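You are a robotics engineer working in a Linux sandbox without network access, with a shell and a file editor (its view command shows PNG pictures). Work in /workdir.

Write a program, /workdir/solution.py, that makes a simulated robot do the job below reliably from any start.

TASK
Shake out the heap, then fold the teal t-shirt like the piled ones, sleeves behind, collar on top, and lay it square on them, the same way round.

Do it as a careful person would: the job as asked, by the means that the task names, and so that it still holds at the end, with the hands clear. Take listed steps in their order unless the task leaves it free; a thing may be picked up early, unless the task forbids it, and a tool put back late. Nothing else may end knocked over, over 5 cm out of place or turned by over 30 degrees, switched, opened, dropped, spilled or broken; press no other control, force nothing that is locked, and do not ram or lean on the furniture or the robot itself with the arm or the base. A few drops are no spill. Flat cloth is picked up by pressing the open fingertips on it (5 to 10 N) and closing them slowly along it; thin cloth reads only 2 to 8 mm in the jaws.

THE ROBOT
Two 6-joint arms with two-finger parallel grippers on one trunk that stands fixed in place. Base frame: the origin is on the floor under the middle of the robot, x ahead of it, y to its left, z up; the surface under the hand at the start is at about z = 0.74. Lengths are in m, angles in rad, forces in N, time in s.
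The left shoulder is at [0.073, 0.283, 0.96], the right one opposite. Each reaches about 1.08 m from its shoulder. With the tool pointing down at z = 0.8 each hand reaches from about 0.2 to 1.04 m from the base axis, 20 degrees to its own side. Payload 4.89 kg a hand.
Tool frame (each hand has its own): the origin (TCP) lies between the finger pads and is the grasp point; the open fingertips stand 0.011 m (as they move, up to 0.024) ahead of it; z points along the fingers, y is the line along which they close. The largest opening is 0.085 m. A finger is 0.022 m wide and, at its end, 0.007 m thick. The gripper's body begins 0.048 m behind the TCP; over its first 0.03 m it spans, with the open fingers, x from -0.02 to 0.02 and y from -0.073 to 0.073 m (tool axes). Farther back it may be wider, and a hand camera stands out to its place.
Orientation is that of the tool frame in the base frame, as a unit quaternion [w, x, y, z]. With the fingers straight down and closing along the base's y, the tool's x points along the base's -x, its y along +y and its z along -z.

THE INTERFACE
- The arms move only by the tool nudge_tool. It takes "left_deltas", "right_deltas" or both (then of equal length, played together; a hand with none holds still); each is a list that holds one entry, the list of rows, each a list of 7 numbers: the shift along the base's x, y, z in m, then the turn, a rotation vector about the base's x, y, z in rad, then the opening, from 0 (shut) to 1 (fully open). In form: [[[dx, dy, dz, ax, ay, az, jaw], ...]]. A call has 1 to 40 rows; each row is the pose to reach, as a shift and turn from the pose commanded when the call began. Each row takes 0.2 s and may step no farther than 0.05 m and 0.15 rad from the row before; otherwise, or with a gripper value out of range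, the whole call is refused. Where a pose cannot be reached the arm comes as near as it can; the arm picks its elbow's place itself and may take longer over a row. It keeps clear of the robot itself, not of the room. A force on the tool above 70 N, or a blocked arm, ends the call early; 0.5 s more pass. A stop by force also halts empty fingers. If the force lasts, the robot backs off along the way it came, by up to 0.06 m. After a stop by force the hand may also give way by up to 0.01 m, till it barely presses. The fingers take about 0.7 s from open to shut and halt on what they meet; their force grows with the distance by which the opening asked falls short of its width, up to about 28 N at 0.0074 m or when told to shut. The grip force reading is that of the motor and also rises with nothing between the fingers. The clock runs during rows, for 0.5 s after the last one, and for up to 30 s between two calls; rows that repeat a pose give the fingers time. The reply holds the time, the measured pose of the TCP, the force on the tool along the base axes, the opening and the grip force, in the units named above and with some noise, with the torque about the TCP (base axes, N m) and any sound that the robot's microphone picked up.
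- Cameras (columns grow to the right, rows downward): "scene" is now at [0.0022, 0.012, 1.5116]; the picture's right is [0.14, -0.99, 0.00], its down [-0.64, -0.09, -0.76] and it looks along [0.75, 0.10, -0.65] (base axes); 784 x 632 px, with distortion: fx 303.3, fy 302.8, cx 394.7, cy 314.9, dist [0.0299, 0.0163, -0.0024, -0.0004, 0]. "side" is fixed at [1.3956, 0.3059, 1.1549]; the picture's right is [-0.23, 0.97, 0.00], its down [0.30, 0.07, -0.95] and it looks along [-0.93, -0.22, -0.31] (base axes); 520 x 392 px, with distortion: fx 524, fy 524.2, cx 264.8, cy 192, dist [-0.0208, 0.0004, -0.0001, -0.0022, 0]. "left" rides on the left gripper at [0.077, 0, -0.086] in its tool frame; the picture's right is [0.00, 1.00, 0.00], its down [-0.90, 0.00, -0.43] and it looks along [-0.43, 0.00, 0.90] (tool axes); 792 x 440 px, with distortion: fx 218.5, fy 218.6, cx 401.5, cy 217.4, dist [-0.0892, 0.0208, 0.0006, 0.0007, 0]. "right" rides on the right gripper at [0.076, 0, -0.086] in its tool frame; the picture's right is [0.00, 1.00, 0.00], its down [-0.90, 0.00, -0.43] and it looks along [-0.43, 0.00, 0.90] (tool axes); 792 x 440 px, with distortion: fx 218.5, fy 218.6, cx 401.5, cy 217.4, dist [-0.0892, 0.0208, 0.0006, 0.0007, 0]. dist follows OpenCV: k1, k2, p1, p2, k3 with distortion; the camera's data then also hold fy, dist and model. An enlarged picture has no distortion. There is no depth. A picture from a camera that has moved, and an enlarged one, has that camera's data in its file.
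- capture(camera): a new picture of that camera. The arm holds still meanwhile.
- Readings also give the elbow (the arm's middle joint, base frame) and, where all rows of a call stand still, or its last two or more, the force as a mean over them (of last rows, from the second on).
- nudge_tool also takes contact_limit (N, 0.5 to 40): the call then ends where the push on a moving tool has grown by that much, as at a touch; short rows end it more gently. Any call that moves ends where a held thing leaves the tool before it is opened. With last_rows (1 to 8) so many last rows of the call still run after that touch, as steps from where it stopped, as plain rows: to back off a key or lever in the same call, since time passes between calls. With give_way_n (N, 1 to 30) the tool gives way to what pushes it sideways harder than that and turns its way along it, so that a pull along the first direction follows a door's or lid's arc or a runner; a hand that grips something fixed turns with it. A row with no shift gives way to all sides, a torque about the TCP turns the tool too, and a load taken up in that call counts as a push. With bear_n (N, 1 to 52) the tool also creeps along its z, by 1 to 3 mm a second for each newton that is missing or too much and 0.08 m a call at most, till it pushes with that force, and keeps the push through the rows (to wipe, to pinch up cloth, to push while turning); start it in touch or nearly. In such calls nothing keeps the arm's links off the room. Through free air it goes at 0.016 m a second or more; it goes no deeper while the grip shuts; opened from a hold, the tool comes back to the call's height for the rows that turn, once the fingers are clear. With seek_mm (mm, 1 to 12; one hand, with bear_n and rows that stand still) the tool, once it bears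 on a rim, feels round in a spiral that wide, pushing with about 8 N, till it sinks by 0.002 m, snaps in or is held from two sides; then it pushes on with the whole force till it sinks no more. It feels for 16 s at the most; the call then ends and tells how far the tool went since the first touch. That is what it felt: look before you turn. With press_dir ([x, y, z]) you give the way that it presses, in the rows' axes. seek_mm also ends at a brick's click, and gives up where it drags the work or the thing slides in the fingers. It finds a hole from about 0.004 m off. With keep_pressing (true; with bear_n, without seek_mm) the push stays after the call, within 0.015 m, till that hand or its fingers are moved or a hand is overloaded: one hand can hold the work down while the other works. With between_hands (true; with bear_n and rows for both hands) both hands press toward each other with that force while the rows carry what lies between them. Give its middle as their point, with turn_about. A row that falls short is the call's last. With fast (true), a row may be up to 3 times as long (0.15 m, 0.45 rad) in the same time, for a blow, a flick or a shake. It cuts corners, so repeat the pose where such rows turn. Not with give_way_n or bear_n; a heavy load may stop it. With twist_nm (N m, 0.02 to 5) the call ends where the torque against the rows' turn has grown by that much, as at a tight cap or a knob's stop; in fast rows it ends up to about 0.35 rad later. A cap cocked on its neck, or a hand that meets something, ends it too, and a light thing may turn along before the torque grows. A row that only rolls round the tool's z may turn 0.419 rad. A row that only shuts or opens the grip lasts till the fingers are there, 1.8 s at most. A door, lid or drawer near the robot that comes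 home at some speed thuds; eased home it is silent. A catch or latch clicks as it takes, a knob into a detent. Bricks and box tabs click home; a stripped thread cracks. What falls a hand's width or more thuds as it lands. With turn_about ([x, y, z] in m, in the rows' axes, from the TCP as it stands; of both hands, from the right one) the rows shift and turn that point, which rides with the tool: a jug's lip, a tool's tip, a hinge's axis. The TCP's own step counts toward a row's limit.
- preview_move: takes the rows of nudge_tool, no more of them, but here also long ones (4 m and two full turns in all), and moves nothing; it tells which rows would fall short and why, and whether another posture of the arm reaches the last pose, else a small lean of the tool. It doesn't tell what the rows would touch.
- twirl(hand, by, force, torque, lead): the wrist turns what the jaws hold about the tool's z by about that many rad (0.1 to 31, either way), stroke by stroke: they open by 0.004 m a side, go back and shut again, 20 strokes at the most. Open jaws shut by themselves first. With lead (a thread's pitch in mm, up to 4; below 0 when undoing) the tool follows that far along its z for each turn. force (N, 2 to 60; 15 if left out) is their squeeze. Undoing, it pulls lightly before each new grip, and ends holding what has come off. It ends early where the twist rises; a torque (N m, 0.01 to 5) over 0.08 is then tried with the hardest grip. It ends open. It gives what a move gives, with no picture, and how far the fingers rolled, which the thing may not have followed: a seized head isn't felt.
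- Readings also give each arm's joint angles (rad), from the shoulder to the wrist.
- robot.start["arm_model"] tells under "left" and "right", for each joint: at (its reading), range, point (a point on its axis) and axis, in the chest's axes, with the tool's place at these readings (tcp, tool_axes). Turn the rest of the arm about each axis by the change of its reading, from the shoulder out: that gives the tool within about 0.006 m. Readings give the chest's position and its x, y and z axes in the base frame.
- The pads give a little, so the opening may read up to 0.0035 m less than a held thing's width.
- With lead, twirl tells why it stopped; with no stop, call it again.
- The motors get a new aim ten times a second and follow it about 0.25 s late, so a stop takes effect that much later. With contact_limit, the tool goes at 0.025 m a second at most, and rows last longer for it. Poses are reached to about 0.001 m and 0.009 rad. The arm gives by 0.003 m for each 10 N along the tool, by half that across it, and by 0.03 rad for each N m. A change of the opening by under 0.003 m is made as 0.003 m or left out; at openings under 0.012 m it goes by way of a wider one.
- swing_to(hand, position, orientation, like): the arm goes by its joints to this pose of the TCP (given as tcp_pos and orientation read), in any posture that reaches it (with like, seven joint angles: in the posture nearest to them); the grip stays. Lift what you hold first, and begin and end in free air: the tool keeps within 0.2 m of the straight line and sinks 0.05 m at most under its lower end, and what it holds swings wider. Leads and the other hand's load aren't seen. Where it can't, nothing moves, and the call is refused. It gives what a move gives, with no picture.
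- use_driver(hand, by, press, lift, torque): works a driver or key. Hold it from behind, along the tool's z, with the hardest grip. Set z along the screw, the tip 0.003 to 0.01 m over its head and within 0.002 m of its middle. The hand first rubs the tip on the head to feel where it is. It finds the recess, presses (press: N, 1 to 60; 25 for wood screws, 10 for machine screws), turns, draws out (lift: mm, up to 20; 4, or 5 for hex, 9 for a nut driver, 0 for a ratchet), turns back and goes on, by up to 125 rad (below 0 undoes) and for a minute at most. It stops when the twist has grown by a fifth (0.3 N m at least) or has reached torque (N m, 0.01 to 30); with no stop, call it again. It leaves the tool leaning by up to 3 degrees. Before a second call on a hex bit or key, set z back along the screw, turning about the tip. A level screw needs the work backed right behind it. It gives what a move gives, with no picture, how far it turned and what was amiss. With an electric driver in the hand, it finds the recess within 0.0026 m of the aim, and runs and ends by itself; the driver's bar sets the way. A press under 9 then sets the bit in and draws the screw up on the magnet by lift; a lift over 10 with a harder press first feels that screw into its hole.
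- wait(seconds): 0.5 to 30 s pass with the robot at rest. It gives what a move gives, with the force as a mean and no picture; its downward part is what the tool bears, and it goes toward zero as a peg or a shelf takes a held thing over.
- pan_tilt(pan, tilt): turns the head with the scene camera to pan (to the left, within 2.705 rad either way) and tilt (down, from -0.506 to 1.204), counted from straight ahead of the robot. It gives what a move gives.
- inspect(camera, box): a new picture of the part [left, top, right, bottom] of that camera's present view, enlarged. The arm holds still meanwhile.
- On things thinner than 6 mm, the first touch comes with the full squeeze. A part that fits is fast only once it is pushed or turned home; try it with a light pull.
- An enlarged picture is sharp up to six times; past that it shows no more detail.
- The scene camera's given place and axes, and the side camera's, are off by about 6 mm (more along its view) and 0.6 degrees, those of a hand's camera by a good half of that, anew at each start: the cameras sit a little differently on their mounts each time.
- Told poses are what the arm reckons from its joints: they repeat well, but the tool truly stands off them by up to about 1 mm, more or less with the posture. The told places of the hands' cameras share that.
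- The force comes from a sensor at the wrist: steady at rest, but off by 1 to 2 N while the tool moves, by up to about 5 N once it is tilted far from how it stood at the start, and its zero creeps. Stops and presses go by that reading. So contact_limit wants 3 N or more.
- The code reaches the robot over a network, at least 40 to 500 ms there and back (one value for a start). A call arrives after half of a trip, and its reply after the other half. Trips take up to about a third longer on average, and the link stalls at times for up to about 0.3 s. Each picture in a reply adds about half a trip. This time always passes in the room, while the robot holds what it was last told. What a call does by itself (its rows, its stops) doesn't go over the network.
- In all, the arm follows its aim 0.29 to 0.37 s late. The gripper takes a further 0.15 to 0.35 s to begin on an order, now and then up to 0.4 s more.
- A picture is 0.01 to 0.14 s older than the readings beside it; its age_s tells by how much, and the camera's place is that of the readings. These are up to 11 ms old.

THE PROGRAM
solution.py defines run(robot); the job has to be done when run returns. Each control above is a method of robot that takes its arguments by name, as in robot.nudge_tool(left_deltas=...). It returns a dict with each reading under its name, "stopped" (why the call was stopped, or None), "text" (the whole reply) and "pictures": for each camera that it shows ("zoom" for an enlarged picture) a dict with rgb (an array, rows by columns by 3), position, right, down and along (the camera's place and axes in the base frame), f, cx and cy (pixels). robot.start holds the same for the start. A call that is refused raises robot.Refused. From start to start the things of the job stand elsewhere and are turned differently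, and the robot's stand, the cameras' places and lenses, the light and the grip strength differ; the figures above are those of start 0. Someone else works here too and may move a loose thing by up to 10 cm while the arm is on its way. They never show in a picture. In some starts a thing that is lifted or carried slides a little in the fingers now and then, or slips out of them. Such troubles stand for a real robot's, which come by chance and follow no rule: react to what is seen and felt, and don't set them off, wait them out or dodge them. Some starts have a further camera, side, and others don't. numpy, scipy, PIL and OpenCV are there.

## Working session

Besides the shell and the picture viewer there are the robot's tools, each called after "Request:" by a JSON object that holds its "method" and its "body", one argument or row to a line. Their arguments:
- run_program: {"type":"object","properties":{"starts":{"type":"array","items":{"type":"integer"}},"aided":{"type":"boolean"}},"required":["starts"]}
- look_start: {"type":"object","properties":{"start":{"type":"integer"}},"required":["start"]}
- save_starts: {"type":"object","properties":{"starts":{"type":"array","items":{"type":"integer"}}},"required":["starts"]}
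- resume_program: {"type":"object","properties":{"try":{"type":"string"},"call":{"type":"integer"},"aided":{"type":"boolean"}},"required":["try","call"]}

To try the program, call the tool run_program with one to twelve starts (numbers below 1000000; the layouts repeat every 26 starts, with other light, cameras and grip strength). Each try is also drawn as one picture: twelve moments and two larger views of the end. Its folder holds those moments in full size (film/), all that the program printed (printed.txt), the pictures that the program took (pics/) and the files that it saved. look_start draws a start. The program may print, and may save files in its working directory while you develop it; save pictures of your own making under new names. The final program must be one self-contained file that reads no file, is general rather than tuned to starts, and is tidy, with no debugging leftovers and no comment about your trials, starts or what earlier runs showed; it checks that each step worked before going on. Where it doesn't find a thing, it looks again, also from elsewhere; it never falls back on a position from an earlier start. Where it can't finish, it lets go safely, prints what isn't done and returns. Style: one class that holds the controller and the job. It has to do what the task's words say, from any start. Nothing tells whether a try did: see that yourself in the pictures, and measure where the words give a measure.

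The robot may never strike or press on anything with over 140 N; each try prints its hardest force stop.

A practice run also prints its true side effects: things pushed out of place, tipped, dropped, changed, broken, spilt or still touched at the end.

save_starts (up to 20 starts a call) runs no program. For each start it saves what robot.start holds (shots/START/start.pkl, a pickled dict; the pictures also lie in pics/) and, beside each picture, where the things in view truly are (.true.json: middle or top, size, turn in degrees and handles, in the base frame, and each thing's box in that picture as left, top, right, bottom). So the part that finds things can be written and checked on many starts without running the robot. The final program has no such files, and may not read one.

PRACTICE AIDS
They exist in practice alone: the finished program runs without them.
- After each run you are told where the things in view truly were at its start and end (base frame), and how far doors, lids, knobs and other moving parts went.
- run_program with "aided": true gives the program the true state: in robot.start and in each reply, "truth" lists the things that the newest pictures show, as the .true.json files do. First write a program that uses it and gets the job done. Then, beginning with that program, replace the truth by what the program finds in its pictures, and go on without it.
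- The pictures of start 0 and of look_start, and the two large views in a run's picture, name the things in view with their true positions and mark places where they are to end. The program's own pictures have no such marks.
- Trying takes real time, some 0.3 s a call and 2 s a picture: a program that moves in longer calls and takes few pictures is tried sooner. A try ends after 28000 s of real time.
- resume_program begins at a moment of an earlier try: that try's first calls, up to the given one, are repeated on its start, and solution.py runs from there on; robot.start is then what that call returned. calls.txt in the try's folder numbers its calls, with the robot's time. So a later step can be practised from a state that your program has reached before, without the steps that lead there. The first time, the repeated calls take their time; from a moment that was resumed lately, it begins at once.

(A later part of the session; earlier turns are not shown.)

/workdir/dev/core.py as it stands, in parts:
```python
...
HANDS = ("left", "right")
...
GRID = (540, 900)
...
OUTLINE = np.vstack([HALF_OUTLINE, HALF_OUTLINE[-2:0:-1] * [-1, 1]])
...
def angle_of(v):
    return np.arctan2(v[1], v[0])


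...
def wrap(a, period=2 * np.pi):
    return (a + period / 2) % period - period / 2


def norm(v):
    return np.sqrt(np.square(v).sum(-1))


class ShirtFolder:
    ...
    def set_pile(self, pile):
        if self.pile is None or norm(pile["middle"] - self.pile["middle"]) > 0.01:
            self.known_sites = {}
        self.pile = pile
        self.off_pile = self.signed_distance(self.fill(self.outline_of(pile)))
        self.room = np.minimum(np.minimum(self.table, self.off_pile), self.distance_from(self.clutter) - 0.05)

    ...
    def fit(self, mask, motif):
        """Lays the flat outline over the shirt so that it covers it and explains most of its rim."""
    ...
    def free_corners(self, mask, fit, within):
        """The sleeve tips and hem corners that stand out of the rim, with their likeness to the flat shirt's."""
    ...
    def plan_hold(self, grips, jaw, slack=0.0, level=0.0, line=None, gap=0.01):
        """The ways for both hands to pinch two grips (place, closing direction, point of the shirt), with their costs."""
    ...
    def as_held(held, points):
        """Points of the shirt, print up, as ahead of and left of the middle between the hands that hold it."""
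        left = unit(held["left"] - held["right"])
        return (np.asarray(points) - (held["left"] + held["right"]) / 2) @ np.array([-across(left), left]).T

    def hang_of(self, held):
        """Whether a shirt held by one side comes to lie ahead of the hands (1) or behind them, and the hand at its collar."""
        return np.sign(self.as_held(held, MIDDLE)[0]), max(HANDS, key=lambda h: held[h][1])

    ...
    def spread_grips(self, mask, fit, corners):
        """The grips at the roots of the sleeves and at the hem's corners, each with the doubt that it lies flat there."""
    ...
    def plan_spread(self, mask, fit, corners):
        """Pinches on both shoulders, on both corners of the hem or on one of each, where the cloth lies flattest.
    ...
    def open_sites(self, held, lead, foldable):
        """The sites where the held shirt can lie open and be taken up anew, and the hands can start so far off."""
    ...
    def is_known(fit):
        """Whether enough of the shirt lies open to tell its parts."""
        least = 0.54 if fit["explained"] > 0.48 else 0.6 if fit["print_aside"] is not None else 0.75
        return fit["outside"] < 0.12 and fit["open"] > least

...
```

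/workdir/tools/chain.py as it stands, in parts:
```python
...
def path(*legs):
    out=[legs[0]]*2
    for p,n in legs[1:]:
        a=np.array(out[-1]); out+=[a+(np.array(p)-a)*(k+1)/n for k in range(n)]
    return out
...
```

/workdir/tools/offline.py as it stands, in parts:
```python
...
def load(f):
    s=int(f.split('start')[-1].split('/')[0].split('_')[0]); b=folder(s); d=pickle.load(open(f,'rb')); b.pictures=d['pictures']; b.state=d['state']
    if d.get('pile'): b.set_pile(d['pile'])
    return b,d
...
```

View /workdir/view/a.png

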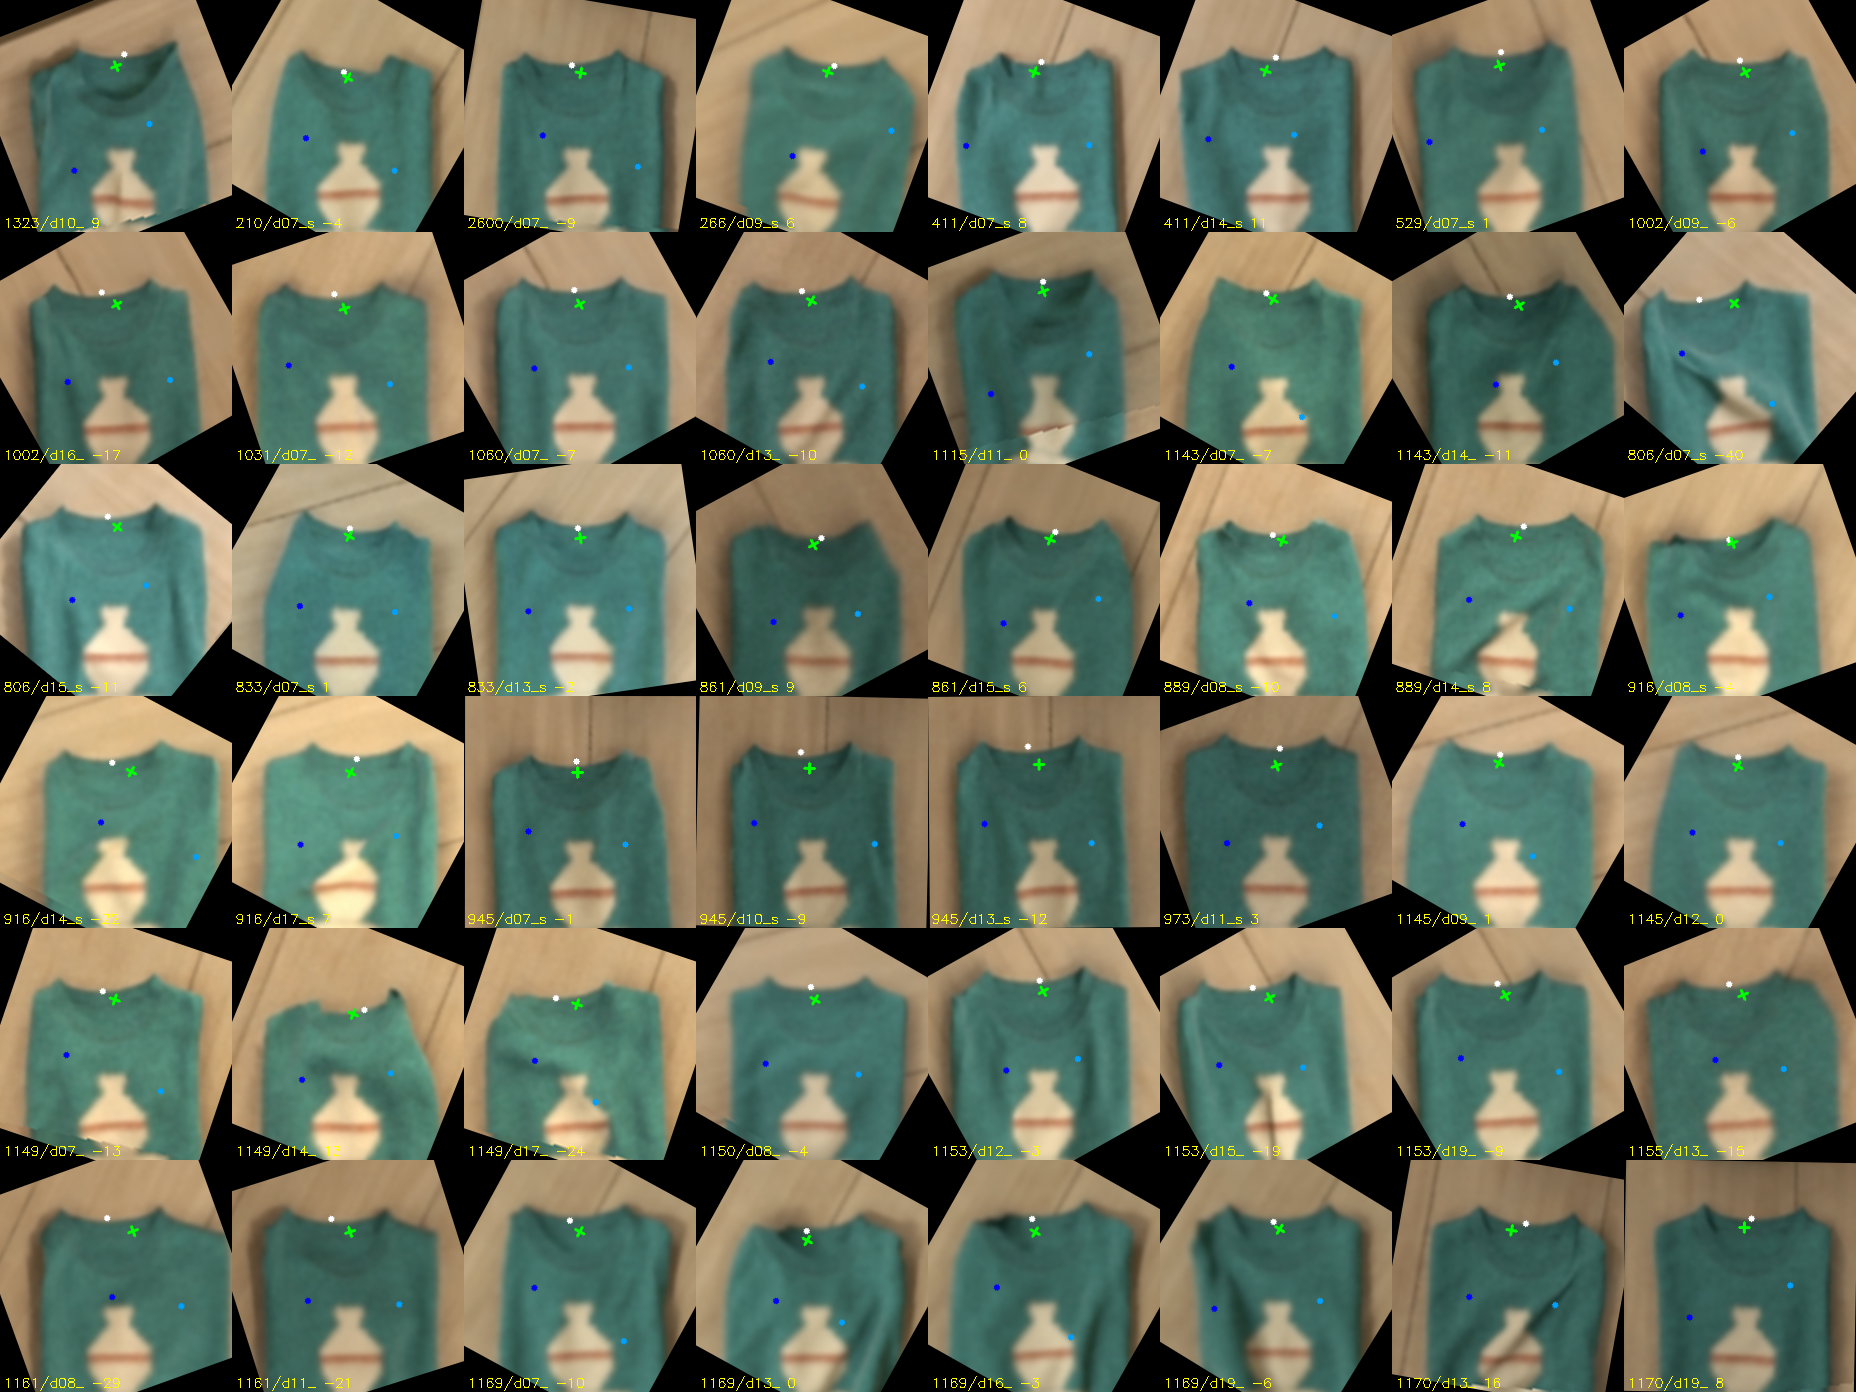

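```bash
cd /workdir/tools; grep -n "truth pile \[" ../runs/015_start1149/log.txt; grep -n "TAKEOFF" -A10 ../runs/015_start1149/log.txt | cut -c1-220; grep -n "^pile" ../runs/015_start1149/log.txt; grep -h "truth pile \[" ../runs/015_start11{50,69,70,74}/log.txt; grep -n "TAKEOFF" -A12 ../runs/015_start1150/log.txt | cut -c1-220; cat t_why.py
```

```text
9:   truth pile [([0.411, 0.134, 0.771], -94.0), ([0.42, 0.133, 0.75], -96.0)]
56:   truth pile [([0.411, 0.134, 0.771], -94.0), ([0.42, 0.133, 0.75], -96.0)]
67:   truth pile [([0.411, 0.134, 0.771], -94.0), ([0.42, 0.133, 0.75], -96.0)]
155:   truth pile [([0.413, 0.12, 0.771], -102.0), ([0.42, 0.133, 0.75], -97.0)]
166:   truth pile [([0.413, 0.12, 0.771], -102.0), ([0.42, 0.133, 0.75], -97.0)]
69:TAKEOFF True
70-  [70] nudge n=7  cpu 0.4 real 10 t=136.5 l [0.475, 0.197, 0.82] w0.034 F[0, 0, 1] | r [0.469, 0.057, 0.82] w0.0344 F[1, 0, 1]
71-  [71] nudge n=8 {'bear_n': 7.0} cpu 0.0 real 60 t=139.0 l [0.475, 0.196, 0.814] w0.002 F[-1, 2, 4] | r [0.47, 0.061, 0.816] w0.0052 F[1, -1, 6]
72-  [72] nudge n=17  cpu 0.0 real 73 t=143.3 l [0.692, 0.498, 1.229] w0.002 F[0, 1, 1] | r [0.581, 0.405, 1.228] w0.0024 F[2, 0, 1]
73-  [73] nudge n=10  cpu 0.0 real 43 t=147.1 l [0.921, 0.227, 0.775] w0.002 F[-2, 0, 1] | r [0.809, 0.133, 0.775] w0.0024 F[1, 2, 2]
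74-  [74] nudge n=6  cpu 0.0 real 19 t=149.2 l [0.926, 0.238, 0.853] w0.034 F[-1, 0, 1] | r [0.798, 0.124, 0.853] w0.0344 F[0, 0, 1]
75-RESULT None
76-  [75] nudge n=4  cpu 0.0 real 4 t=151.0 l [0.674, 0.47, 1.14] w0.0853 F[-1, 0, 0] | r [0.706, 0.12, 1.139] w0.0853 F[0, 0, 0]
77-strip-off {'mark': [0.814, 0.241], 'axes': [[0.718, -0.696], [0.696, 0.718]], 'collar': 0.101, 'hem': -0.312, 'edges': {1: [0.16, 0.134], -1: [-0.128, -0.134]}, 'widths': [0.286, 0.184], 'ragged': {1: 0.057, -1: 0.02}
78-   truth strip-off open 0.52 [[0.663, 0.492, 0.744], [0.53, 0.411, 0.751], [0.673, 0.218, 0.741], [0.854, 0.389, 0.758]] [0.82, 0.191, 0.742] top 0.787 corners [[0.527, 0.409, 0.742], [0.756, 0.102, 0.744], [0.937, 0.
79-SPREAD -undo
7:pile {'middle': [0.406, 0.133], 'width': 0.203, 'length': 0.22, 'turn': -0.08, 'mark': [0.35, 0.142], 'filled': 0.992, 'z': 0.772, 'top': 0.782}
54:pile {'middle': [0.406, 0.134], 'width': 0.204, 'length': 0.22, 'turn': -0.031, 'mark': [0.35, 0.142], 'filled': 0.986, 'z': 0.772, 'top': 0.782}
153:pile {'middle': [0.409, 0.123], 'width': 0.211, 'length': 0.223, 'turn': -0.165, 'mark': [0.353, 0.136], 'filled': 0.971, 'z': 0.772, 'top': 0.782}
   truth pile [([0.53, 0.075, 0.771], -132.0), ([0.541, 0.073, 0.75], -135.0)]
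   truth pile [([0.53, 0.075, 0.771], -132.0), ([0.541, 0.073, 0.75], -135.0)]
   truth pile [([0.53, 0.075, 0.771], -132.0), ([0.541, 0.073, 0.75], -135.0)]
   truth pile [([0.55, -0.393, 0.771], -88.0), ([0.559, -0.388, 0.75], -91.0)]
   truth pile [([0.55, -0.393, 0.771], -88.0), ([0.559, -0.388, 0.75], -91.0)]
   truth pile [([0.55, -0.393, 0.771], -88.0), ([0.559, -0.388, 0.75], -91.0)]
   truth pile [([0.55, -0.393, 0.771], -88.0), ([0.559, -0.388, 0.75], -91.0)]
   truth pile [([0.55, -0.393, 0.771], -88.0), ([0.559, -0.388, 0.75], -91.0)]
   truth pile [([0.67, -0.169, 0.771], -85.0), ([0.683, -0.161, 0.75], -88.0)]
   truth pile [([0.67, -0.169, 0.771], -85.0), ([0.683, -0.161, 0.75], -88.0)]
   truth pile [([0.67, -0.169, 0.771], -85.0), ([0.683, -0.161, 0.75], -88.0)]
   truth pile [([0.67, -0.169, 0.771], -85.0), ([0.683, -0.161, 0.75], -88.0)]
   truth pile [([0.67, -0.169, 0.771], -85.0), ([0.682, -0.161, 0.75], -88.0)]
   truth pile [([0.616, -0.156, 0.771], -91.0), ([0.625, -0.154, 0.75], -94.0)]
   truth pile [([0.616, -0.156, 0.771], -91.0), ([0.625, -0.154, 0.75], -94.0)]
   truth pile [([0.616, -0.156, 0.771], -91.0), ([0.625, -0.154, 0.75], -94.0)]
   truth pile [([0.616, -0.156, 0.771], -91.0), ([0.625, -0.154, 0.75], -94.0)]
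   truth pile [([0.615, -0.156, 0.771], -91.0), ([0.624, -0.154, 0.75], -94.0)]
   truth pile [([0.615, -0.156, 0.771], -91.0), ([0.624, -0.154, 0.75], -94.0)]
   truth pile [([0.615, -0.156, 0.771], -91.0), ([0.624, -0.154, 0.75], -94.0)]
80:TAKEOFF True
81-  [79] nudge n=6  cpu 0.2 real 9 t=132.3 l [0.638, 0.079, 0.82] w0.0344 F[1, 0, 2] | r [0.538, -0.02, 0.82] w0.0336 F[2, -1, -1]
82-  [80] nudge n=8 {'bear_n': 7.0} cpu 0.0 real 199 t=141.7 l [0.636, 0.077, 0.813] w0.002 F[0, 0, 7] | r [0.542, -0.016, 0.812] w0.008 F[2, 1, 8]
83-  [81] nudge n=15  cpu 0.0 real 36 t=143.2 l [0.636, 0.079, 0.985] w0.002 F[0, 0, 0] | r [0.538, -0.021, 0.983] w0.0 F[2, -1, -1]
84-      ! stopped in row 4 (right hand): the held thing left the tool; the commanded pose is now the measured one
85- ('trouble', RuntimeError('stopped in row 4 (right hand): the held thing left the tool; the commanded pose is now the measured one'))
86-  [82] nudge n=4  cpu 0.0 real 16 t=144.7 l [0.636, 0.079, 0.985] w0.002 F[1, 1, 0] | r [0.538, -0.021, 0.987] w0.0601 F[1, -1, -2]
87-UNFOLD left 0.55
88-  [83] nudge n=28  cpu 0.1 real 85 t=151.8 l [0.775, 0.405, 0.78] w0.002 F[1, 0, 0] | r [0.61, -0.394, 1.14] w0.0853 F[0, 0, 0]
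89-  [84] nudge n=4  cpu 0.0 real 18 t=153.3 l [0.775, 0.405, 0.781] w0.002 F[0, 0, 1] | r [0.755, -0.053, 1.14] w0.0853 F[0, 0, 0]
90-   truth line open 0.44 [[0.834, 0.036, 0.754], [0.794, -0.021, 0.743], [0.768, 0.079, 0.757], [0.887, 0.267, 0.741]] [0.737, 0.314, 0.745] top 0.792 corners [[0.771, 0.405, 0.751], [0.765, -0.087, 0.742], [0.887, -0.
91-  [87] nudge n=5  cpu 0.1 real 29 t=155.3 l [0.774, 0.405, 0.78] w0.002 F[0, 0, 1] | r [0.773, -0.066, 0.766] w0.0304 F[0, 0, 1]
92-  [88] nudge n=8 {'bear_n': 7.0} cpu 0.0 real 141 t=163.6 l [0.774, 0.405, 0.78] w0.002 F[0, 0, 1] | r [0.773, -0.066, 0.766] w0.0064 F[1, 0, 6]
from offline import *
# best sites for each kind of hold in a layout
import collections
K={'sh':[(-.18,-.066),(.18,-.066)],'hem':[HEM_GRIP*[-1,1],HEM_GRIP],'spL':[(-.18,-.066),HEM_GRIP*[-1,1]],'spR':[(.18,-.066),HEM_GRIP]}
NAMES='base upper elbow fore w1 w2 body cam f1 t1 f2 t2'.split()
class W(ShirtFolder):
    def sites(s,*a,**k):
        r=super().sites(*a,**k)
        if k.get('widest'): s.last=r; s.cf=0; s.cp=[]
        return r
    def can_fold(s,*a):
        r=super().can_fold(*a); s.cf+=r; return r
    def can_play(s,legs,poses,gap=0.012):
        r=super().can_play(legs,poses,gap)
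        if sys._getframe(1).f_code.co_name=='spreadings' and not r:
            paths=s.route([(l[0],0.6) for l in [*legs,*s.release(legs[-1][0],0.4)]],poses); c=[s.clearance(dict(zip(paths,p))) for p in zip(*paths.values())]; k=int(np.argmin(c))
            a,b=(s.balls(h,paths[h][k]) for h in HANDS); D=cdist(a[:,:3],b[:,:3])-a[:,None,3]-b[None,:,3]; i,j=np.unravel_index(D.argmin(),D.shape)
            s.cp.append(f"[r{int(1000*min(s.spare(h,p) for leg in legs for h,p in leg[0].items()))} g{int(1000*c[k])} {k}/{len(c)} {NAMES[i//8]}-{NAMES[j//8]}"+(f" {paths['left'][k][:6].round(2)} {paths['right'][k][:6].round(2)}" if os.environ.get('V') else '')+"]")
        return r
for n in map(int,sys.argv[1:]):
    b=folder(n,W); print('layout',n,'strip sites',{k:len(b.strip_sites(*k)) for k in [(1,'left'),(1,'right'),(-1,'left'),(-1,'right')]})
    for k,pts in K.items():
        for o in (pts,pts[::-1]):
            held=dict(zip(HANDS,map(np.array,o))); half=norm(held['left']-held['right'])/2
            c=np.array([0.8,-0.45 if n==23 else 0.3 if n==5 else 0.1])
            poses={h:b.pinch_pose(h,c+[0,SIDE[h]*half],np.pi/2,0.35,1.0)[1] for h in HANDS}
            t=time.time(); r=next(b.spreadings(poses,held),None)
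            print('  ',k,int(b.hang_of(held)[0]),'top',[(int(np.degrees(t)),int(m*1000)) for p,t,m in b.last[:5]],'canfold',b.cf,'->',r and (round(r[0],3),np.round(r[2],2),'~'*any(l[1]==0.74 for l in r[1])),f'{time.time()-t:.1f}s',*b.cp[:4])
```

```bash
cd /workdir/tools; cat > t_why3.py <<'E'
from offline import *
class W(ShirtFolder):
    def plan_open(s,grips,jaw,slack=0.0,level=0.0,foldable=False):
        H=s.plan_hold(grips,jaw,slack,level); r=super().plan_open(grips,jaw,slack,level,foldable)
        d=[]
        for c,p,h in H:
            dep=(s.hang_of(h)[0]*s.as_held(h,OUTLINE)[:,0]).max()
            si=[[(round(np.degrees(t)),round(m,3)) for _,t,m in s.open_sites(h,l,foldable) if m>-0.035][:3] for l in (dep-0.04,0.26)]
            d.append((round(np.degrees(wrap(angle_of(p['left']-p['right'])-np.pi/2))),s.hang_of(h)[0],si))
        print('  ',[np.round(g[2],2).tolist() for g in grips],[np.round(g[0],2).tolist() for g in grips],'reach',[[round(norm(g[0]-s.arms[h]['base'][:2]),2) for h in HANDS] for g in grips],foldable,bool(r),d)
        return r
un=lambda m:np.unpackbits(m)[:GRID[0]*GRID[1]].reshape(GRID)>0
for g in sys.argv[1:]:
    f=glob.glob('/workdir/runs/'+g+'*')[0]; b,d=load(f); b.__class__=W; b.spreads=1; b.stage='open'
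    t=np.load(os.path.dirname(f)+'/table.npz'); b.table=t['table'].astype(float); b.clutter=t['clutter']; b.set_pile(b.pile)
    m=un(d['mask']); fit=b.fit(m,un(d['motif'])); c=b.free_corners(m,fit,0.08)
    print(g,b.is_known(fit),fit['front'],round(fit['body'],2),{k:round(v[1],2) for k,v in b.spread_grips(m,fit,c).items()})
    print(bool(b.plan_spread(m,fit,c)))
E
python3 t_why3.py 015_start1155/d06 015_start1155/d09 015_start1167/d08; grep -n "^CARRY\|^GRIPS" ../runs/015_start1155/log.txt | cut -c1-150
```

```text
015_start1155/d06 True True 0.83 {('shoulder', 1): 0.32, ('hem', 1): 0.17, ('hem', -1): 0.34}
   [[0.15, -0.05], [0.16, -0.43]] [[0.88, 0.49], [1.09, 0.21]] reach [[0.82, 1.22], [1.05, 1.21]] True False []
   [[0.16, -0.43], [-0.16, -0.43]] [[1.09, 0.21], [0.87, 0.03]] reach [[1.05, 1.21], [0.9, 0.92]] True False []
   [[0.15, -0.05], [0.16, -0.43]] [[0.88, 0.49], [1.09, 0.21]] reach [[0.82, 1.22], [1.05, 1.21]] False False []
   [[0.16, -0.43], [-0.16, -0.43]] [[1.09, 0.21], [0.87, 0.03]] reach [[1.05, 1.21], [0.9, 0.92]] False False []
False
015_start1155/d09 True False 0.94 {('shoulder', 1): 0.22, ('hem', 1): 0.0, ('shoulder', -1): 0.34, ('hem', -1): 0.0}
   [[-0.16, -0.43], [0.16, -0.43]] [[1.07, 0.33], [0.96, 0.06]] reach [[1.02, 1.26], [0.97, 1.02]] True False []
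   [[-0.18, -0.07], [-0.16, -0.43]] [[0.76, 0.48], [1.07, 0.33]] reach [[0.71, 1.15], [1.02, 1.26]] True False []
   [[0.15, -0.05], [0.16, -0.43]] [[0.6, 0.2], [0.96, 0.06]] reach [[0.58, 0.82], [0.97, 1.02]] True False []
   [[-0.16, -0.43], [0.16, -0.43]] [[1.07, 0.33], [0.96, 0.06]] reach [[1.02, 1.26], [0.97, 1.02]] False False []
   [[0.18, -0.07], [-0.15, -0.05]] [[0.76, 0.48], [0.6, 0.2]] reach [[0.71, 1.15], [0.58, 0.82]] False False []
   [[-0.18, -0.07], [-0.16, -0.43]] [[0.76, 0.48], [1.07, 0.33]] reach [[0.71, 1.15], [1.02, 1.26]] False False []
   [[0.15, -0.05], [0.16, -0.43]] [[0.6, 0.2], [0.96, 0.06]] reach [[0.58, 0.82], [0.97, 1.02]] False False []
False
015_start1167/d08 True True 0.99 {('shoulder', 1): 0.11, ('hem', 1): 0.0, ('shoulder', -1): 0.42, ('hem', -1): 0.0}
   [[0.16, -0.43], [-0.16, -0.43]] [[0.75, -0.24], [0.94, -0.47]] reach [[0.96, 0.71], [1.25, 0.88]] True False [(40, -1.0, [[(10, -0.005), (10, -0.005), (10, -0.008)], [(10, -0.004), (10, -0.005), (10, -0.014)]])]
   [[0.18, -0.07], [0.16, -0.43]] [[0.44, -0.48], [0.75, -0.24]] reach [[0.97, 0.38], [0.96, 0.71]] True False [(-52, 1.0, [[], []])]
   [[-0.18, -0.07], [-0.16, -0.43]] [[0.68, -0.74], [0.94, -0.47]] reach [[1.32, 0.7], [1.25, 0.88]] True False []
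   [[0.16, -0.43], [-0.16, -0.43]] [[0.75, -0.24], [0.94, -0.47]] reach [[0.96, 0.71], [1.25, 0.88]] False True [(40, -1.0, [[(30, 0.026), (30, 0.023), (20, 0.018)], [(30, 0.028), (30, 0.026), (20, 0.018)]])]
True
32:GRIPS {'s1': (0.0, 0.18), 'h1': (1.13, 0.16), 's-1': (0.78, -0.18)}
34:CARRY -sh18 from 46 to -50 end [0.7  0.38] swing False {'left': array([ 0.18 , -0.066]), 'right': array([-0.18 , -0.066])}
43:GRIPS {'s1': (0.92, 0.15), 'h1': (0.17, 0.16), 'h-1': (0.34, -0.16)}
59:GRIPS {'s1': (0.6, -0.15), 's-1': (0.0, 0.18), 'h-1': (1.01, 0.16)}
61:CARRY -sh16 from -47 to -20 end [0.66 0.33] swing False {'left': array([ 0.15 , -0.047]), 'right': array([-0.18 , -0.066])}
70:GRIPS {'s1': (0.82, -0.18), 'h1': (0.0, -0.16), 's-1': (0.94, 0.15), 'h-1': (0.0, 0.16)}
86:GRIPS {'s1': (0.0, 0.18), 'h1': (1.35, 0.16), 's-1': (0.0, -0.18)}
88:CARRY -sh18 from 42 to -50 end [0.7  0.38] swing False {'left': array([ 0.18 , -0.066]), 'right': array([-0.18 , -0.066])}
98:CARRY -side from 41 to -20 end [0.74 0.  ] swing False {'left': array([-0.099, -0.03 ]), 'right': array([-0.1  , -0.435])}
108:CARRY -undo from -20 to 0 end [0.74 0.04] swing False {'left': array([-0.09 , -0.042]), 'right': array([-0.076, -0.425])}
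117:GRIPS {'s1': (0.0, 0.18), 'h1': (0.0, 0.16), 'h-1': (0.6, -0.16)}
119:CARRY -spA from -1 to 0 end [1.02 0.09] swing False {'left': array([ 0.18 , -0.066]), 'right': array([ 0.156, -0.434])}
```

```bash
cd /workdir; ls; wc -l dev/core.py; sed -n 1,420p dev/core.py
```

```text
dev
pics
runs
shots
solution.py
start0
tools
view
1405 dev/core.py
"""Shakes out a heaped t-shirt, folds it like the piled ones and lays it on them."""

import re
from contextlib import suppress
from itertools import combinations, islice

import cv2
import numpy as np
from scipy import ndimage, optimize
from scipy.spatial.distance import cdist
from scipy.spatial.transform import Rotation

HANDS = ("left", "right")
OTHER = {"left": "right", "right": "left"}
SIDE = {"left": 1, "right": -1}
UP = np.array([0.0, 0.0, 1.0])
DOWN = Rotation.from_quat([0, 1, 0, 0])

# The map of the table: size of a cell, place of the first cell, number of cells along x and y.
CELL = 0.0025
ORIGIN = np.array([0.1, -1.1])
GRID = (540, 900)

# The flat t-shirt, from the middle of its neck: x to the side, y toward the collar.
SLEEVE = np.array([0.272, -0.108])
HEM = np.array([0.172, -0.45])
HALF_OUTLINE = np.array([(0, 0), (0.04, 0.002), (0.055, 0.012), (0.072, -0.003), (0.15, -0.032), SLEEVE,
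                         (0.222, -0.19), (0.175, -0.175), HEM, (0, HEM[1])])
OUTLINE = np.vstack([HALF_OUTLINE, HALF_OUTLINE[-2:0:-1] * [-1, 1]])
BODY = OUTLINE.clip([-HEM[0], -1], [HEM[0], 1])
PRINT = np.array([0.0, -0.165])
MIDDLE = np.array([0.0, -0.2])

SPLAY = 0.35  # how far two hands that work close together lean apart
CORNER_JAW = 0.35  # narrow enough to pinch up only the top layer
FOLD_JAW = 0.6  # wide enough to pinch up all layers
FIRM = 0.00095  # cloth that reads thinner in the jaws is caught by too little
FLING = 0.29  # the stroke that swings hanging cloth ahead

# Where the shirt is held and folded, from its middle line or its collar.
SLEEVE_ROOTS = (0.18, 0.15, 0.21)
HEM_GRIP = HEM + [-0.016, 0.016]
STRIP_WIDTHS = np.array([0.186, 0.2])  # at the shoulders and at the hem; the shoulders spread when the strip hangs
HALF_STRIP = STRIP_WIDTHS.mean() / 2
FOLD_GRIPS = np.array([(0.099, -0.03), (0.1, -0.435)])
HALF_SPANS = (0.057, 0.065, 0.074)  # wider only if the arms need it, for the side folds then open more easily
TOP_HALF = 0.255

# Laying the shirt over its far side.
ROLL = 0.003  # cloth that the roll of the fold takes up
OVERRUN = 0.04  # how far the hands go past that fold
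SLANT = 0.02  # how much farther at one end than at the other, as the sleeve lands first
PULL = 0.01  # the last pull, which takes out the slack

PILE_RIM = np.array([0.013, 0.008])  # the rounded edges of a folded shirt beyond its flat top, ends and sides
TIME_ALLOWED = 1000.0
TIME_TO_REFOLD = 250.0


def unit(v):
    v = np.asarray(v, float)
    return v / max(norm(v), 1e-9)


def heading(a):
    return np.array([np.cos(a), np.sin(a)])


def angle_of(v):
    return np.arctan2(v[1], v[0])


def across(v):
    return np.array([-v[1], v[0]])


def axes_at(a):
    return np.array([heading(a), across(heading(a))])


def wrap(a, period=2 * np.pi):
    return (a + period / 2) % period - period / 2


def norm(v):
    return np.sqrt(np.square(v).sum(-1))


class ShirtFolder:
    """A pose is [x, y, z, yaw, lean x, lean y, jaw]; the lean is the fingers' tilt from straight down."""

    def __init__(self, robot):
        self.robot = robot
        self.state = robot.start
        self.table_z = 0.74
        self.jaw = {h: 1.0 for h in HANDS}
        self.arms = {h: self.read_arm(h) for h in HANDS}
        self.cells = np.stack(np.meshgrid(*map(np.arange, GRID), indexing="ij"), -1) * CELL + ORIGIN
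        self.pattern = self.signed_distance(self.fill(OUTLINE + self.cells[GRID[0] // 2, GRID[1] // 2]))
        self.pictures = {}
        self.troubles = (RuntimeError, ValueError, IndexError, robot.Refused)
        self.chance = np.random.default_rng(0)
        self.pile = None
        self.known_sites = {}
        self.stage = "heap"
        self.crease = None
        self.grabs = 0
        self.restarts = 0
        self.spreads = 0
        self.strips = 0
        self.packets = 0

    # ------------------------------------------------------------------ the arms

    def read_arm(self, hand):
        model = self.state["arm_model"][hand]
        point = np.array(model["point"])
        normal = np.array(model["axis"][1])

        def span(a, b):
            d = point[b] - point[a]
            return norm(d - normal * (d @ normal))

        return dict(base=point[0] + self.state["chest position"], upper=span(1, 3), fore=span(3, 4),
                    offset=(point[5] - point[0]) @ normal, wrist=abs((point[6] - point[5]) @ model["axis"][5]),
                    tool=abs((model["tcp"] - point[5]) @ model["axis"][6]))

    @staticmethod
    def rotation(pose):
        return Rotation.from_rotvec([pose[5], -pose[4], 0]) * Rotation.from_rotvec([0, 0, pose[3]]) * DOWN

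    def bearing(self, hand, xy):
        """The direction in which the arm points when its hand is over xy."""
        arm = self.arms[hand]
        d = np.asarray(xy)[:2] - arm["base"][:2]
        return angle_of(d) - np.arcsin(arm["offset"] / max(norm(d), abs(arm["offset"])))

    def pose(self, hand):
        w, x, y, z = self.state[hand + "_orientation"]
        turn = Rotation.from_quat([x, y, z, w])
        axis = turn.apply(UP)
        lean = unit(axis[:2]) * np.arccos(np.clip(-axis[2], -1, 1))
        yaw = (Rotation.from_rotvec([lean[1], -lean[0], 0]).inv() * turn * DOWN.inv()).as_rotvec()[2]
        position = np.array(self.state[hand + "_tcp_pos"])
        ahead = self.bearing(hand, position - axis * self.arms[hand]["tool"])
        return np.array([*position, ahead + wrap(yaw - ahead), *lean, self.jaw[hand]])

    def posture(self, hand, pose):
        """The tool's axes at a pose, the normal of the arm's plane, the way of its last link, and its wrist."""
        arm = self.arms[hand]
        cos, sin = heading(pose[3])
        tx, ty, tz = (cv2.Rodrigues(np.array([pose[5], -pose[4], 0]))[0] @ [[-cos, -sin, 0], [-sin, cos, 0], [0, 0, -1]]).T
        flange = pose[:3] - arm["tool"] * tz
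        cos, sin = heading(self.bearing(hand, flange))
        normal = np.array([-sin, cos, 0])
        link = unit([-tz[2] * cos, -tz[2] * sin, tz[0] * cos + tz[1] * sin])
        return tx, ty, tz, normal, link, flange - arm["wrist"] * link - arm["offset"] * normal

    def spare(self, hand, pose):
        """The reach to spare at a pose; below 0 if there is none."""
        arm = self.arms[hand]
        tx, ty, tz, normal, link, wrist = self.posture(hand, pose)
        radial = -across(normal)
        return min(arm["upper"] + arm["fore"] - 0.012 - norm(wrist - arm["base"]), (wrist - arm["base"])[:2] @ radial - 0.12,
                   0.92 - abs(tz @ normal), 2.98 - max(abs(np.arctan2(link @ ty, -link @ tx)), abs(pose[3] - angle_of(radial))))

    def balls(self, hand, pose):
        """Balls that fill the arm's links at a pose."""
        arm = self.arms[hand]
        tx, ty, tz, normal, link, wrist = self.posture(hand, pose)
        tcp, base, upper, fore = pose[:3], arm["base"], arm["upper"], arm["fore"]
        flange, side, radial = tcp - arm["tool"] * tz, arm["offset"] * normal, np.append(-across(normal), 0)
        length = norm(wrist - base)
        bend = np.arccos(np.clip((upper ** 2 + length ** 2 - fore ** 2) / (2 * upper * length), -1, 1))
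        rise = np.arctan2((wrist - base)[2], (wrist - base) @ radial) + bend
        elbow = base + upper * (np.cos(rise) * radial + np.sin(rise) * UP)
        spread = (0.03 + 0.025 * pose[6]) * ty
        tips = (0.004 + 0.0425 * pose[6]) * ty
        links = [(base, base + 1.25 * side, 0.07), (base + side, elbow + side, 0.062),
                 (elbow + 1.25 * side, elbow, 0.07), (elbow, wrist, 0.052),
                 (wrist - 0.1 * side, wrist + side, 0.05), (wrist + side - 0.02 * link, flange, 0.05),
                 (flange - 0.015 * tz, tcp - 0.088 * tz, 0.044),
                 (tcp - 0.08 * tz, tcp + 0.077 * tx - 0.086 * tz, 0.025)]
        for sign in (1, -1):
            links += [(tcp - 0.1 * tz + 0.4 * sign * spread, tcp - 0.05 * tz + sign * spread, 0.024),
                      (tcp - 0.04 * tz + sign * tips, tcp + 0.005 * tz + sign * tips, 0.014)]
        a, b, radius = map(np.array, zip(*links))
        centres = a[:, None] + np.arange(8)[:, None] / 7 * (b - a)[:, None]
        return np.column_stack([centres.reshape(-1, 3), np.repeat(radius, 8)])

    def clearance(self, poses):
        """The gap between the two arms; a hand without a pose is taken where it is."""
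        a, b = (self.balls(h, poses[h] if h in poses else self.pose(h)) for h in HANDS)
        return (cdist(a[:, :3], b[:, :3]) - a[:, None, 3] - b[None, :, 3]).min()

    def aim(self, hand, xy, height, yaw=None, lean=(0, 0), jaw=None):
        """A pose at a height over the table, leaning outward by as much more as the arm's reach needs."""
        ahead = self.bearing(hand, xy)
        yaw = ahead if yaw is None else np.clip(yaw, ahead - 2.85, ahead + 2.85)
        outward = unit(xy - self.arms[hand]["base"][:2])
        jaw = self.jaw[hand] if jaw is None else jaw
        best = None
        for more in np.arange(0, min(1.35, 0.6 + 4 * height) - outward @ lean, 0.05).tolist() or [0]:
            pose = np.array([*xy, self.table_z + height, yaw, *(lean + outward * more), jaw])
            spare = self.spare(hand, pose)
            if spare > 0.005:
                return pose
            if best is None or spare > best[0] + 1e-3:
                best = spare, pose
        return best[1]

    @staticmethod
    def raised(pose, by, jaw=None):
        return np.array([pose[0], pose[1], pose[2] + by, *pose[3:6], pose[6] if jaw is None else jaw])

    # -------------------------------------------------------------------- moving

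    def call(self, name, **arguments):
        try:
            reply = getattr(self.robot, name)(**arguments)
        except self.robot.Refused:
            self.state = self.robot.wait(seconds=0.5)
            raise
        if "left_tcp_pos" in reply:
            self.state = reply
        return reply

    def route(self, legs, start=None):
        """Turns legs (goals by hand, speed in m/s, least number of rows) into one pose a row for each hand."""
        here = dict(start or {h: self.pose(h) for h in HANDS if any(h in leg[0] for leg in legs)})
        paths = {h: [] for h in here}
        for goals, speed, *least in legs:
            steps = {h: goals[h] - here[h] if h in goals else np.zeros(7) for h in here}
            rate = np.clip(speed * 0.56, 0.12, 0.38)
            rows = max(max(norm(d[:3]) / (0.2 * speed), norm(d[3:6]) / rate) for d in steps.values())
            rows = max(int(np.ceil(rows - 1e-6)), 1, *least)
            for h, step in steps.items():
                paths[h] += [here[h] + step * (k + 1) / rows for k in range(rows)]
                here[h] = here[h] + step
        return paths

    def gap_on(self, legs, start=None):
        """The least gap between the arms along the legs."""
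        paths = self.route([(leg[0], 0.6) for leg in legs], start)
        return min(self.clearance(dict(zip(paths, poses))) for poses in zip(*paths.values()))

    def transit(self, goals):
        """Legs that take empty hands to their goals; one after the other, or by a wider way, if the arms would meet."""
        ways = [[goals]]
        for hand in goals if len(goals) == 2 else ():
            other = OTHER[hand]
            ways += [[{hand: goals[hand]}, goals], [{other: self.aside(other, goals[hand])}, {hand: goals[hand]}, goals]]
        ways = [[(poses, 0.6, 2) for poses in way] for way in ways]
        enough = min(0.03, self.clearance(goals) - 0.008)
        return next((way for way in ways if self.gap_on(way) > enough), None) or max(ways, key=self.gap_on)

    def move(self, *legs, **options):
        """Plays the legs; raises RuntimeError if the robot stops them unasked or stays well short of them."""
        if any(leg[1] > 0.22 for leg in legs):
            options["fast"] = True
        paths = {hand: np.array(path) for hand, path in self.route(legs).items()}
        done, count = 0, max(map(len, paths.values()))
        while done < count:
            for hand, path in paths.items():
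                start = self.pose(hand)
                rows, turn = [], np.zeros(3)
                for pose in path[done:done + 40]:
                    short = (self.rotation(pose) * self.rotation(start).inv()).as_rotvec()
                    turn = min((short, short - 2 * np.pi * unit(short)), key=lambda t: norm(t - turn))
                    rows.append(np.r_[pose[:3] - start[:3], turn, np.clip(pose[6], 0, 1)].tolist())
                options[hand + "_deltas"] = [rows]
            reply = self.call("nudge_tool", **options)
            cut = re.search(r"row (\d+)", reply["text"]) if reply["stopped"] or "out of reach" in reply["text"] else None
            done += int(cut[1]) if cut else len(rows)
            self.jaw.update({hand: path[done - 1, 6] for hand, path in paths.items()})
            if reply["stopped"]:
                if "contact_limit" in options:
                    return
                raise RuntimeError(reply["stopped"])
            if cut:
                if max(norm(self.pose(hand)[:3] - path[done - 1, :3]) for hand, path in paths.items()) > 0.04:
                    raise RuntimeError("a hand could not reach its place")
                return self.move(*[({h: p[k] for h, p in paths.items()}, 0.7 if "fast" in options else 0.22) for k in range(done, count)],
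                                 **{k: v for k, v in options.items() if "deltas" not in k}) if done < count else None

    # ------------------------------------------------------------------- the map

    @staticmethod
    def to_cell(xy):
        return (np.asarray(xy)[..., :2] - ORIGIN) / CELL

    def sample(self, layer, xy):
        i, j = np.moveaxis(np.round(self.to_cell(xy)).astype(int), -1, 0)
        return layer[i.clip(0, GRID[0] - 1), j.clip(0, GRID[1] - 1)]

    def fill(self, polygon):
        mask = np.zeros(GRID, np.uint8)
        cv2.fillPoly(mask, [np.round(self.to_cell(polygon)[:, ::-1] * 8).astype(np.int32)], 1, shift=3)
        return mask > 0

    @staticmethod
    def distance_from(mask):
        return cv2.distanceTransform((~mask).astype(np.uint8), cv2.DIST_L2, 5) * CELL

    def signed_distance(self, mask):
        return self.distance_from(mask) - self.distance_from(~mask) + np.where(mask, CELL / 2, -CELL / 2)

    @staticmethod
    def morph(mask, operation, size):
        return cv2.morphologyEx(mask.astype(np.uint8), operation,
                                cv2.getStructuringElement(cv2.MORPH_ELLIPSE, (size, size))) > 0

    @staticmethod
    def blobs(mask, least):
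        """The connected parts of a mask that have at least this area, holes filled, the largest first."""
        outlines = cv2.findContours(mask.astype(np.uint8), cv2.RETR_EXTERNAL, cv2.CHAIN_APPROX_NONE)[0]
        return [cv2.drawContours(np.zeros(GRID, np.uint8), [o], -1, 1, -1) > 0
                for o in sorted(outlines, key=cv2.contourArea, reverse=True) if cv2.contourArea(o) * CELL ** 2 >= least]

    @staticmethod
    def rim(mask):
        outlines = cv2.findContours(mask.astype(np.uint8), cv2.RETR_EXTERNAL, cv2.CHAIN_APPROX_NONE)[0]
        return max(outlines, key=len)[:, 0, ::-1] * CELL + ORIGIN

    def hull(self, mask):
        return self.fill(cv2.convexHull(self.rim(mask).astype(np.float32))[:, 0])

    # -------------------------------------------------------------------- seeing

    @staticmethod
    def project(picture, points):
        d = points - picture["position"]
        depth = d @ picture["along"]
        safe = np.maximum(depth, 0.005)
        x, y = d @ picture["right"] / safe, d @ picture["down"] / safe
        k1, k2, p1, p2, k3 = picture.get("dist", np.zeros(5))
        r2 = np.minimum(x * x + y * y, 5.0)
        gain = 1 + r2 * (k1 + r2 * (k2 + r2 * k3))
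        u = x * gain + 2 * p1 * x * y + p2 * (r2 + 2 * x * x)
        v = y * gain + 2 * p2 * x * y + p1 * (r2 + 2 * y * y)
        return picture["f"] * u + picture["cx"], picture.get("fy", picture["f"]) * v + picture["cy"], depth

    def photo(self, camera):
        return self.with_arms(self.call("capture", camera=camera)["pictures"][camera])

    def with_arms(self, picture):
        """Adds to a picture the mask of what the arms hide in it."""
        hidden = np.zeros(picture["rgb"].shape[:2], np.uint8)
        cos, sin = heading(np.linspace(0, 2 * np.pi, 12, endpoint=False))[..., None]
        balls = np.vstack([self.balls(h, self.pose(h)) for h in HANDS])
        sight = balls[:, :3] - picture["position"]
        a = np.cross(sight, [0.3, 0.5, 0.8])
        b = np.cross(sight, a)
        rings = cos * (a / (norm(a)[:, None] + 1e-9))[:, None] + sin * (b / (norm(b)[:, None] + 1e-9))[:, None]
        spots = np.stack(self.project(picture, balls[:, None, :3] + 1.15 * balls[:, None, 3:] * rings), -1)
        for link, distance in zip(spots.reshape(-1, 8, 12, 3), norm(sight).reshape(-1, 8)):
            for k in range(7 if distance.min() > 0.03 else 0):
                outline = link[k:k + 2].reshape(-1, 3)
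                outline = outline[outline[:, 2] > 0.006, :2].clip(-3000, 3000).astype(np.int32)
                if len(outline) > 2:
                    cv2.fillConvexPoly(hidden, cv2.convexHull(outline), 1)
        return dict(picture, hidden=cv2.dilate(hidden, np.ones((7, 7), np.uint8)))

    def from_above(self, picture, z):
        """The picture laid on the level z: its colours in the map's cells, and which cells it shows."""
        nodes = self.cells[::4, ::4] + 1.5 * CELL
        fields = self.project(picture, np.dstack([nodes, np.full(nodes.shape[:2], z)]))
        u, v, depth = (cv2.resize(f.astype(np.float32), GRID[::-1]) for f in fields)
        colours = cv2.remap(picture["rgb"], u, v, cv2.INTER_LINEAR)
        hidden = cv2.remap(picture["hidden"], u, v, cv2.INTER_NEAREST, borderValue=1)
        return cv2.GaussianBlur(colours.astype(np.float32), (0, 0), 0.7), (hidden == 0) & (depth > 0.02)

    @staticmethod
    def is_teal(colours):
        r, g, b = np.moveaxis(colours + 1, -1, 0)
        return (g > 1.12 * r + 1) & (b > 0.85 * r + 1) & (g > 0.97 * b)

    def chart(self, z):
        """Where the newest pictures show teal cloth on the level z, and where the red band of its print."""
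        shown, bare, teal, red = (np.zeros(GRID, bool) for _ in range(4))
        for camera, picture in self.pictures.items():
            colours, seen = self.from_above(picture, z)
            if camera == "scene":
                seen &= ~shown
            cloth = seen & self.is_teal(colours)
            lit = seen & ~cloth & (colours[..., 0] > 35)
            near = lit & (self.distance_from(self.morph(cloth, cv2.MORPH_OPEN, 7)) < 0.1)
            if near.sum() > 200:
                redness = colours[..., 0] / (colours[..., 1] + 1)
                red |= near & (redness > 1.17 * np.median(redness[near]))
            bare |= lit
            teal |= cloth
            shown |= seen
        return self.morph(self.morph(teal & ~bare, cv2.MORPH_OPEN, 3), cv2.MORPH_CLOSE, 3), red

    def print_in(self, outline, teal, red):
        """The gaps in the teal inside an outline that are the print: enclosed by cloth, or with the red band."""
        gaps, count = ndimage.label(self.morph(outline & ~teal, cv2.MORPH_OPEN, 3))
        inner = self.morph(outline, cv2.MORPH_ERODE, 3)
        labels = np.arange(1, count + 1)
        size, banded, exposed = (ndimage.sum_labels(m, gaps, labels) for m in (gaps > 0, red, ~inner))
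        return np.isin(gaps, labels[(size > 30) & ((banded > 12) | (exposed == 0))])

    def lookout(self, hand, spot, height):
        """A pose from which the hand's camera looks down on a spot."""
        base = self.arms[hand]["base"][:2]
        spot = base + unit(spot - base) * max(norm(spot - base), 0.36)
        for back in np.arange(0, 1.0, 0.02):
            xy = spot + unit(base - spot) * back
            lean = unit(spot - xy) * min(0.7, 0.8 * np.arctan2(back, height))
            pose = np.array([*xy, self.table_z + height, self.bearing(hand, xy), *lean, 1.0])
            if self.spare(hand, pose) > 0.01:
                break
        return pose

    def aside(self, hand, *poses):
        """A pose for an idle hand that keeps it clear of these poses of the other one."""
        for turn in np.arange(-0.2, 1.3, 0.15):
            pose = self.lookout(hand, self.arms[hand]["base"][:2] + 0.55 * heading(SIDE[hand] * turn), 0.4)
            if min(self.clearance({hand: pose, OTHER[hand]: p}) for p in poses) > 0.12:
```

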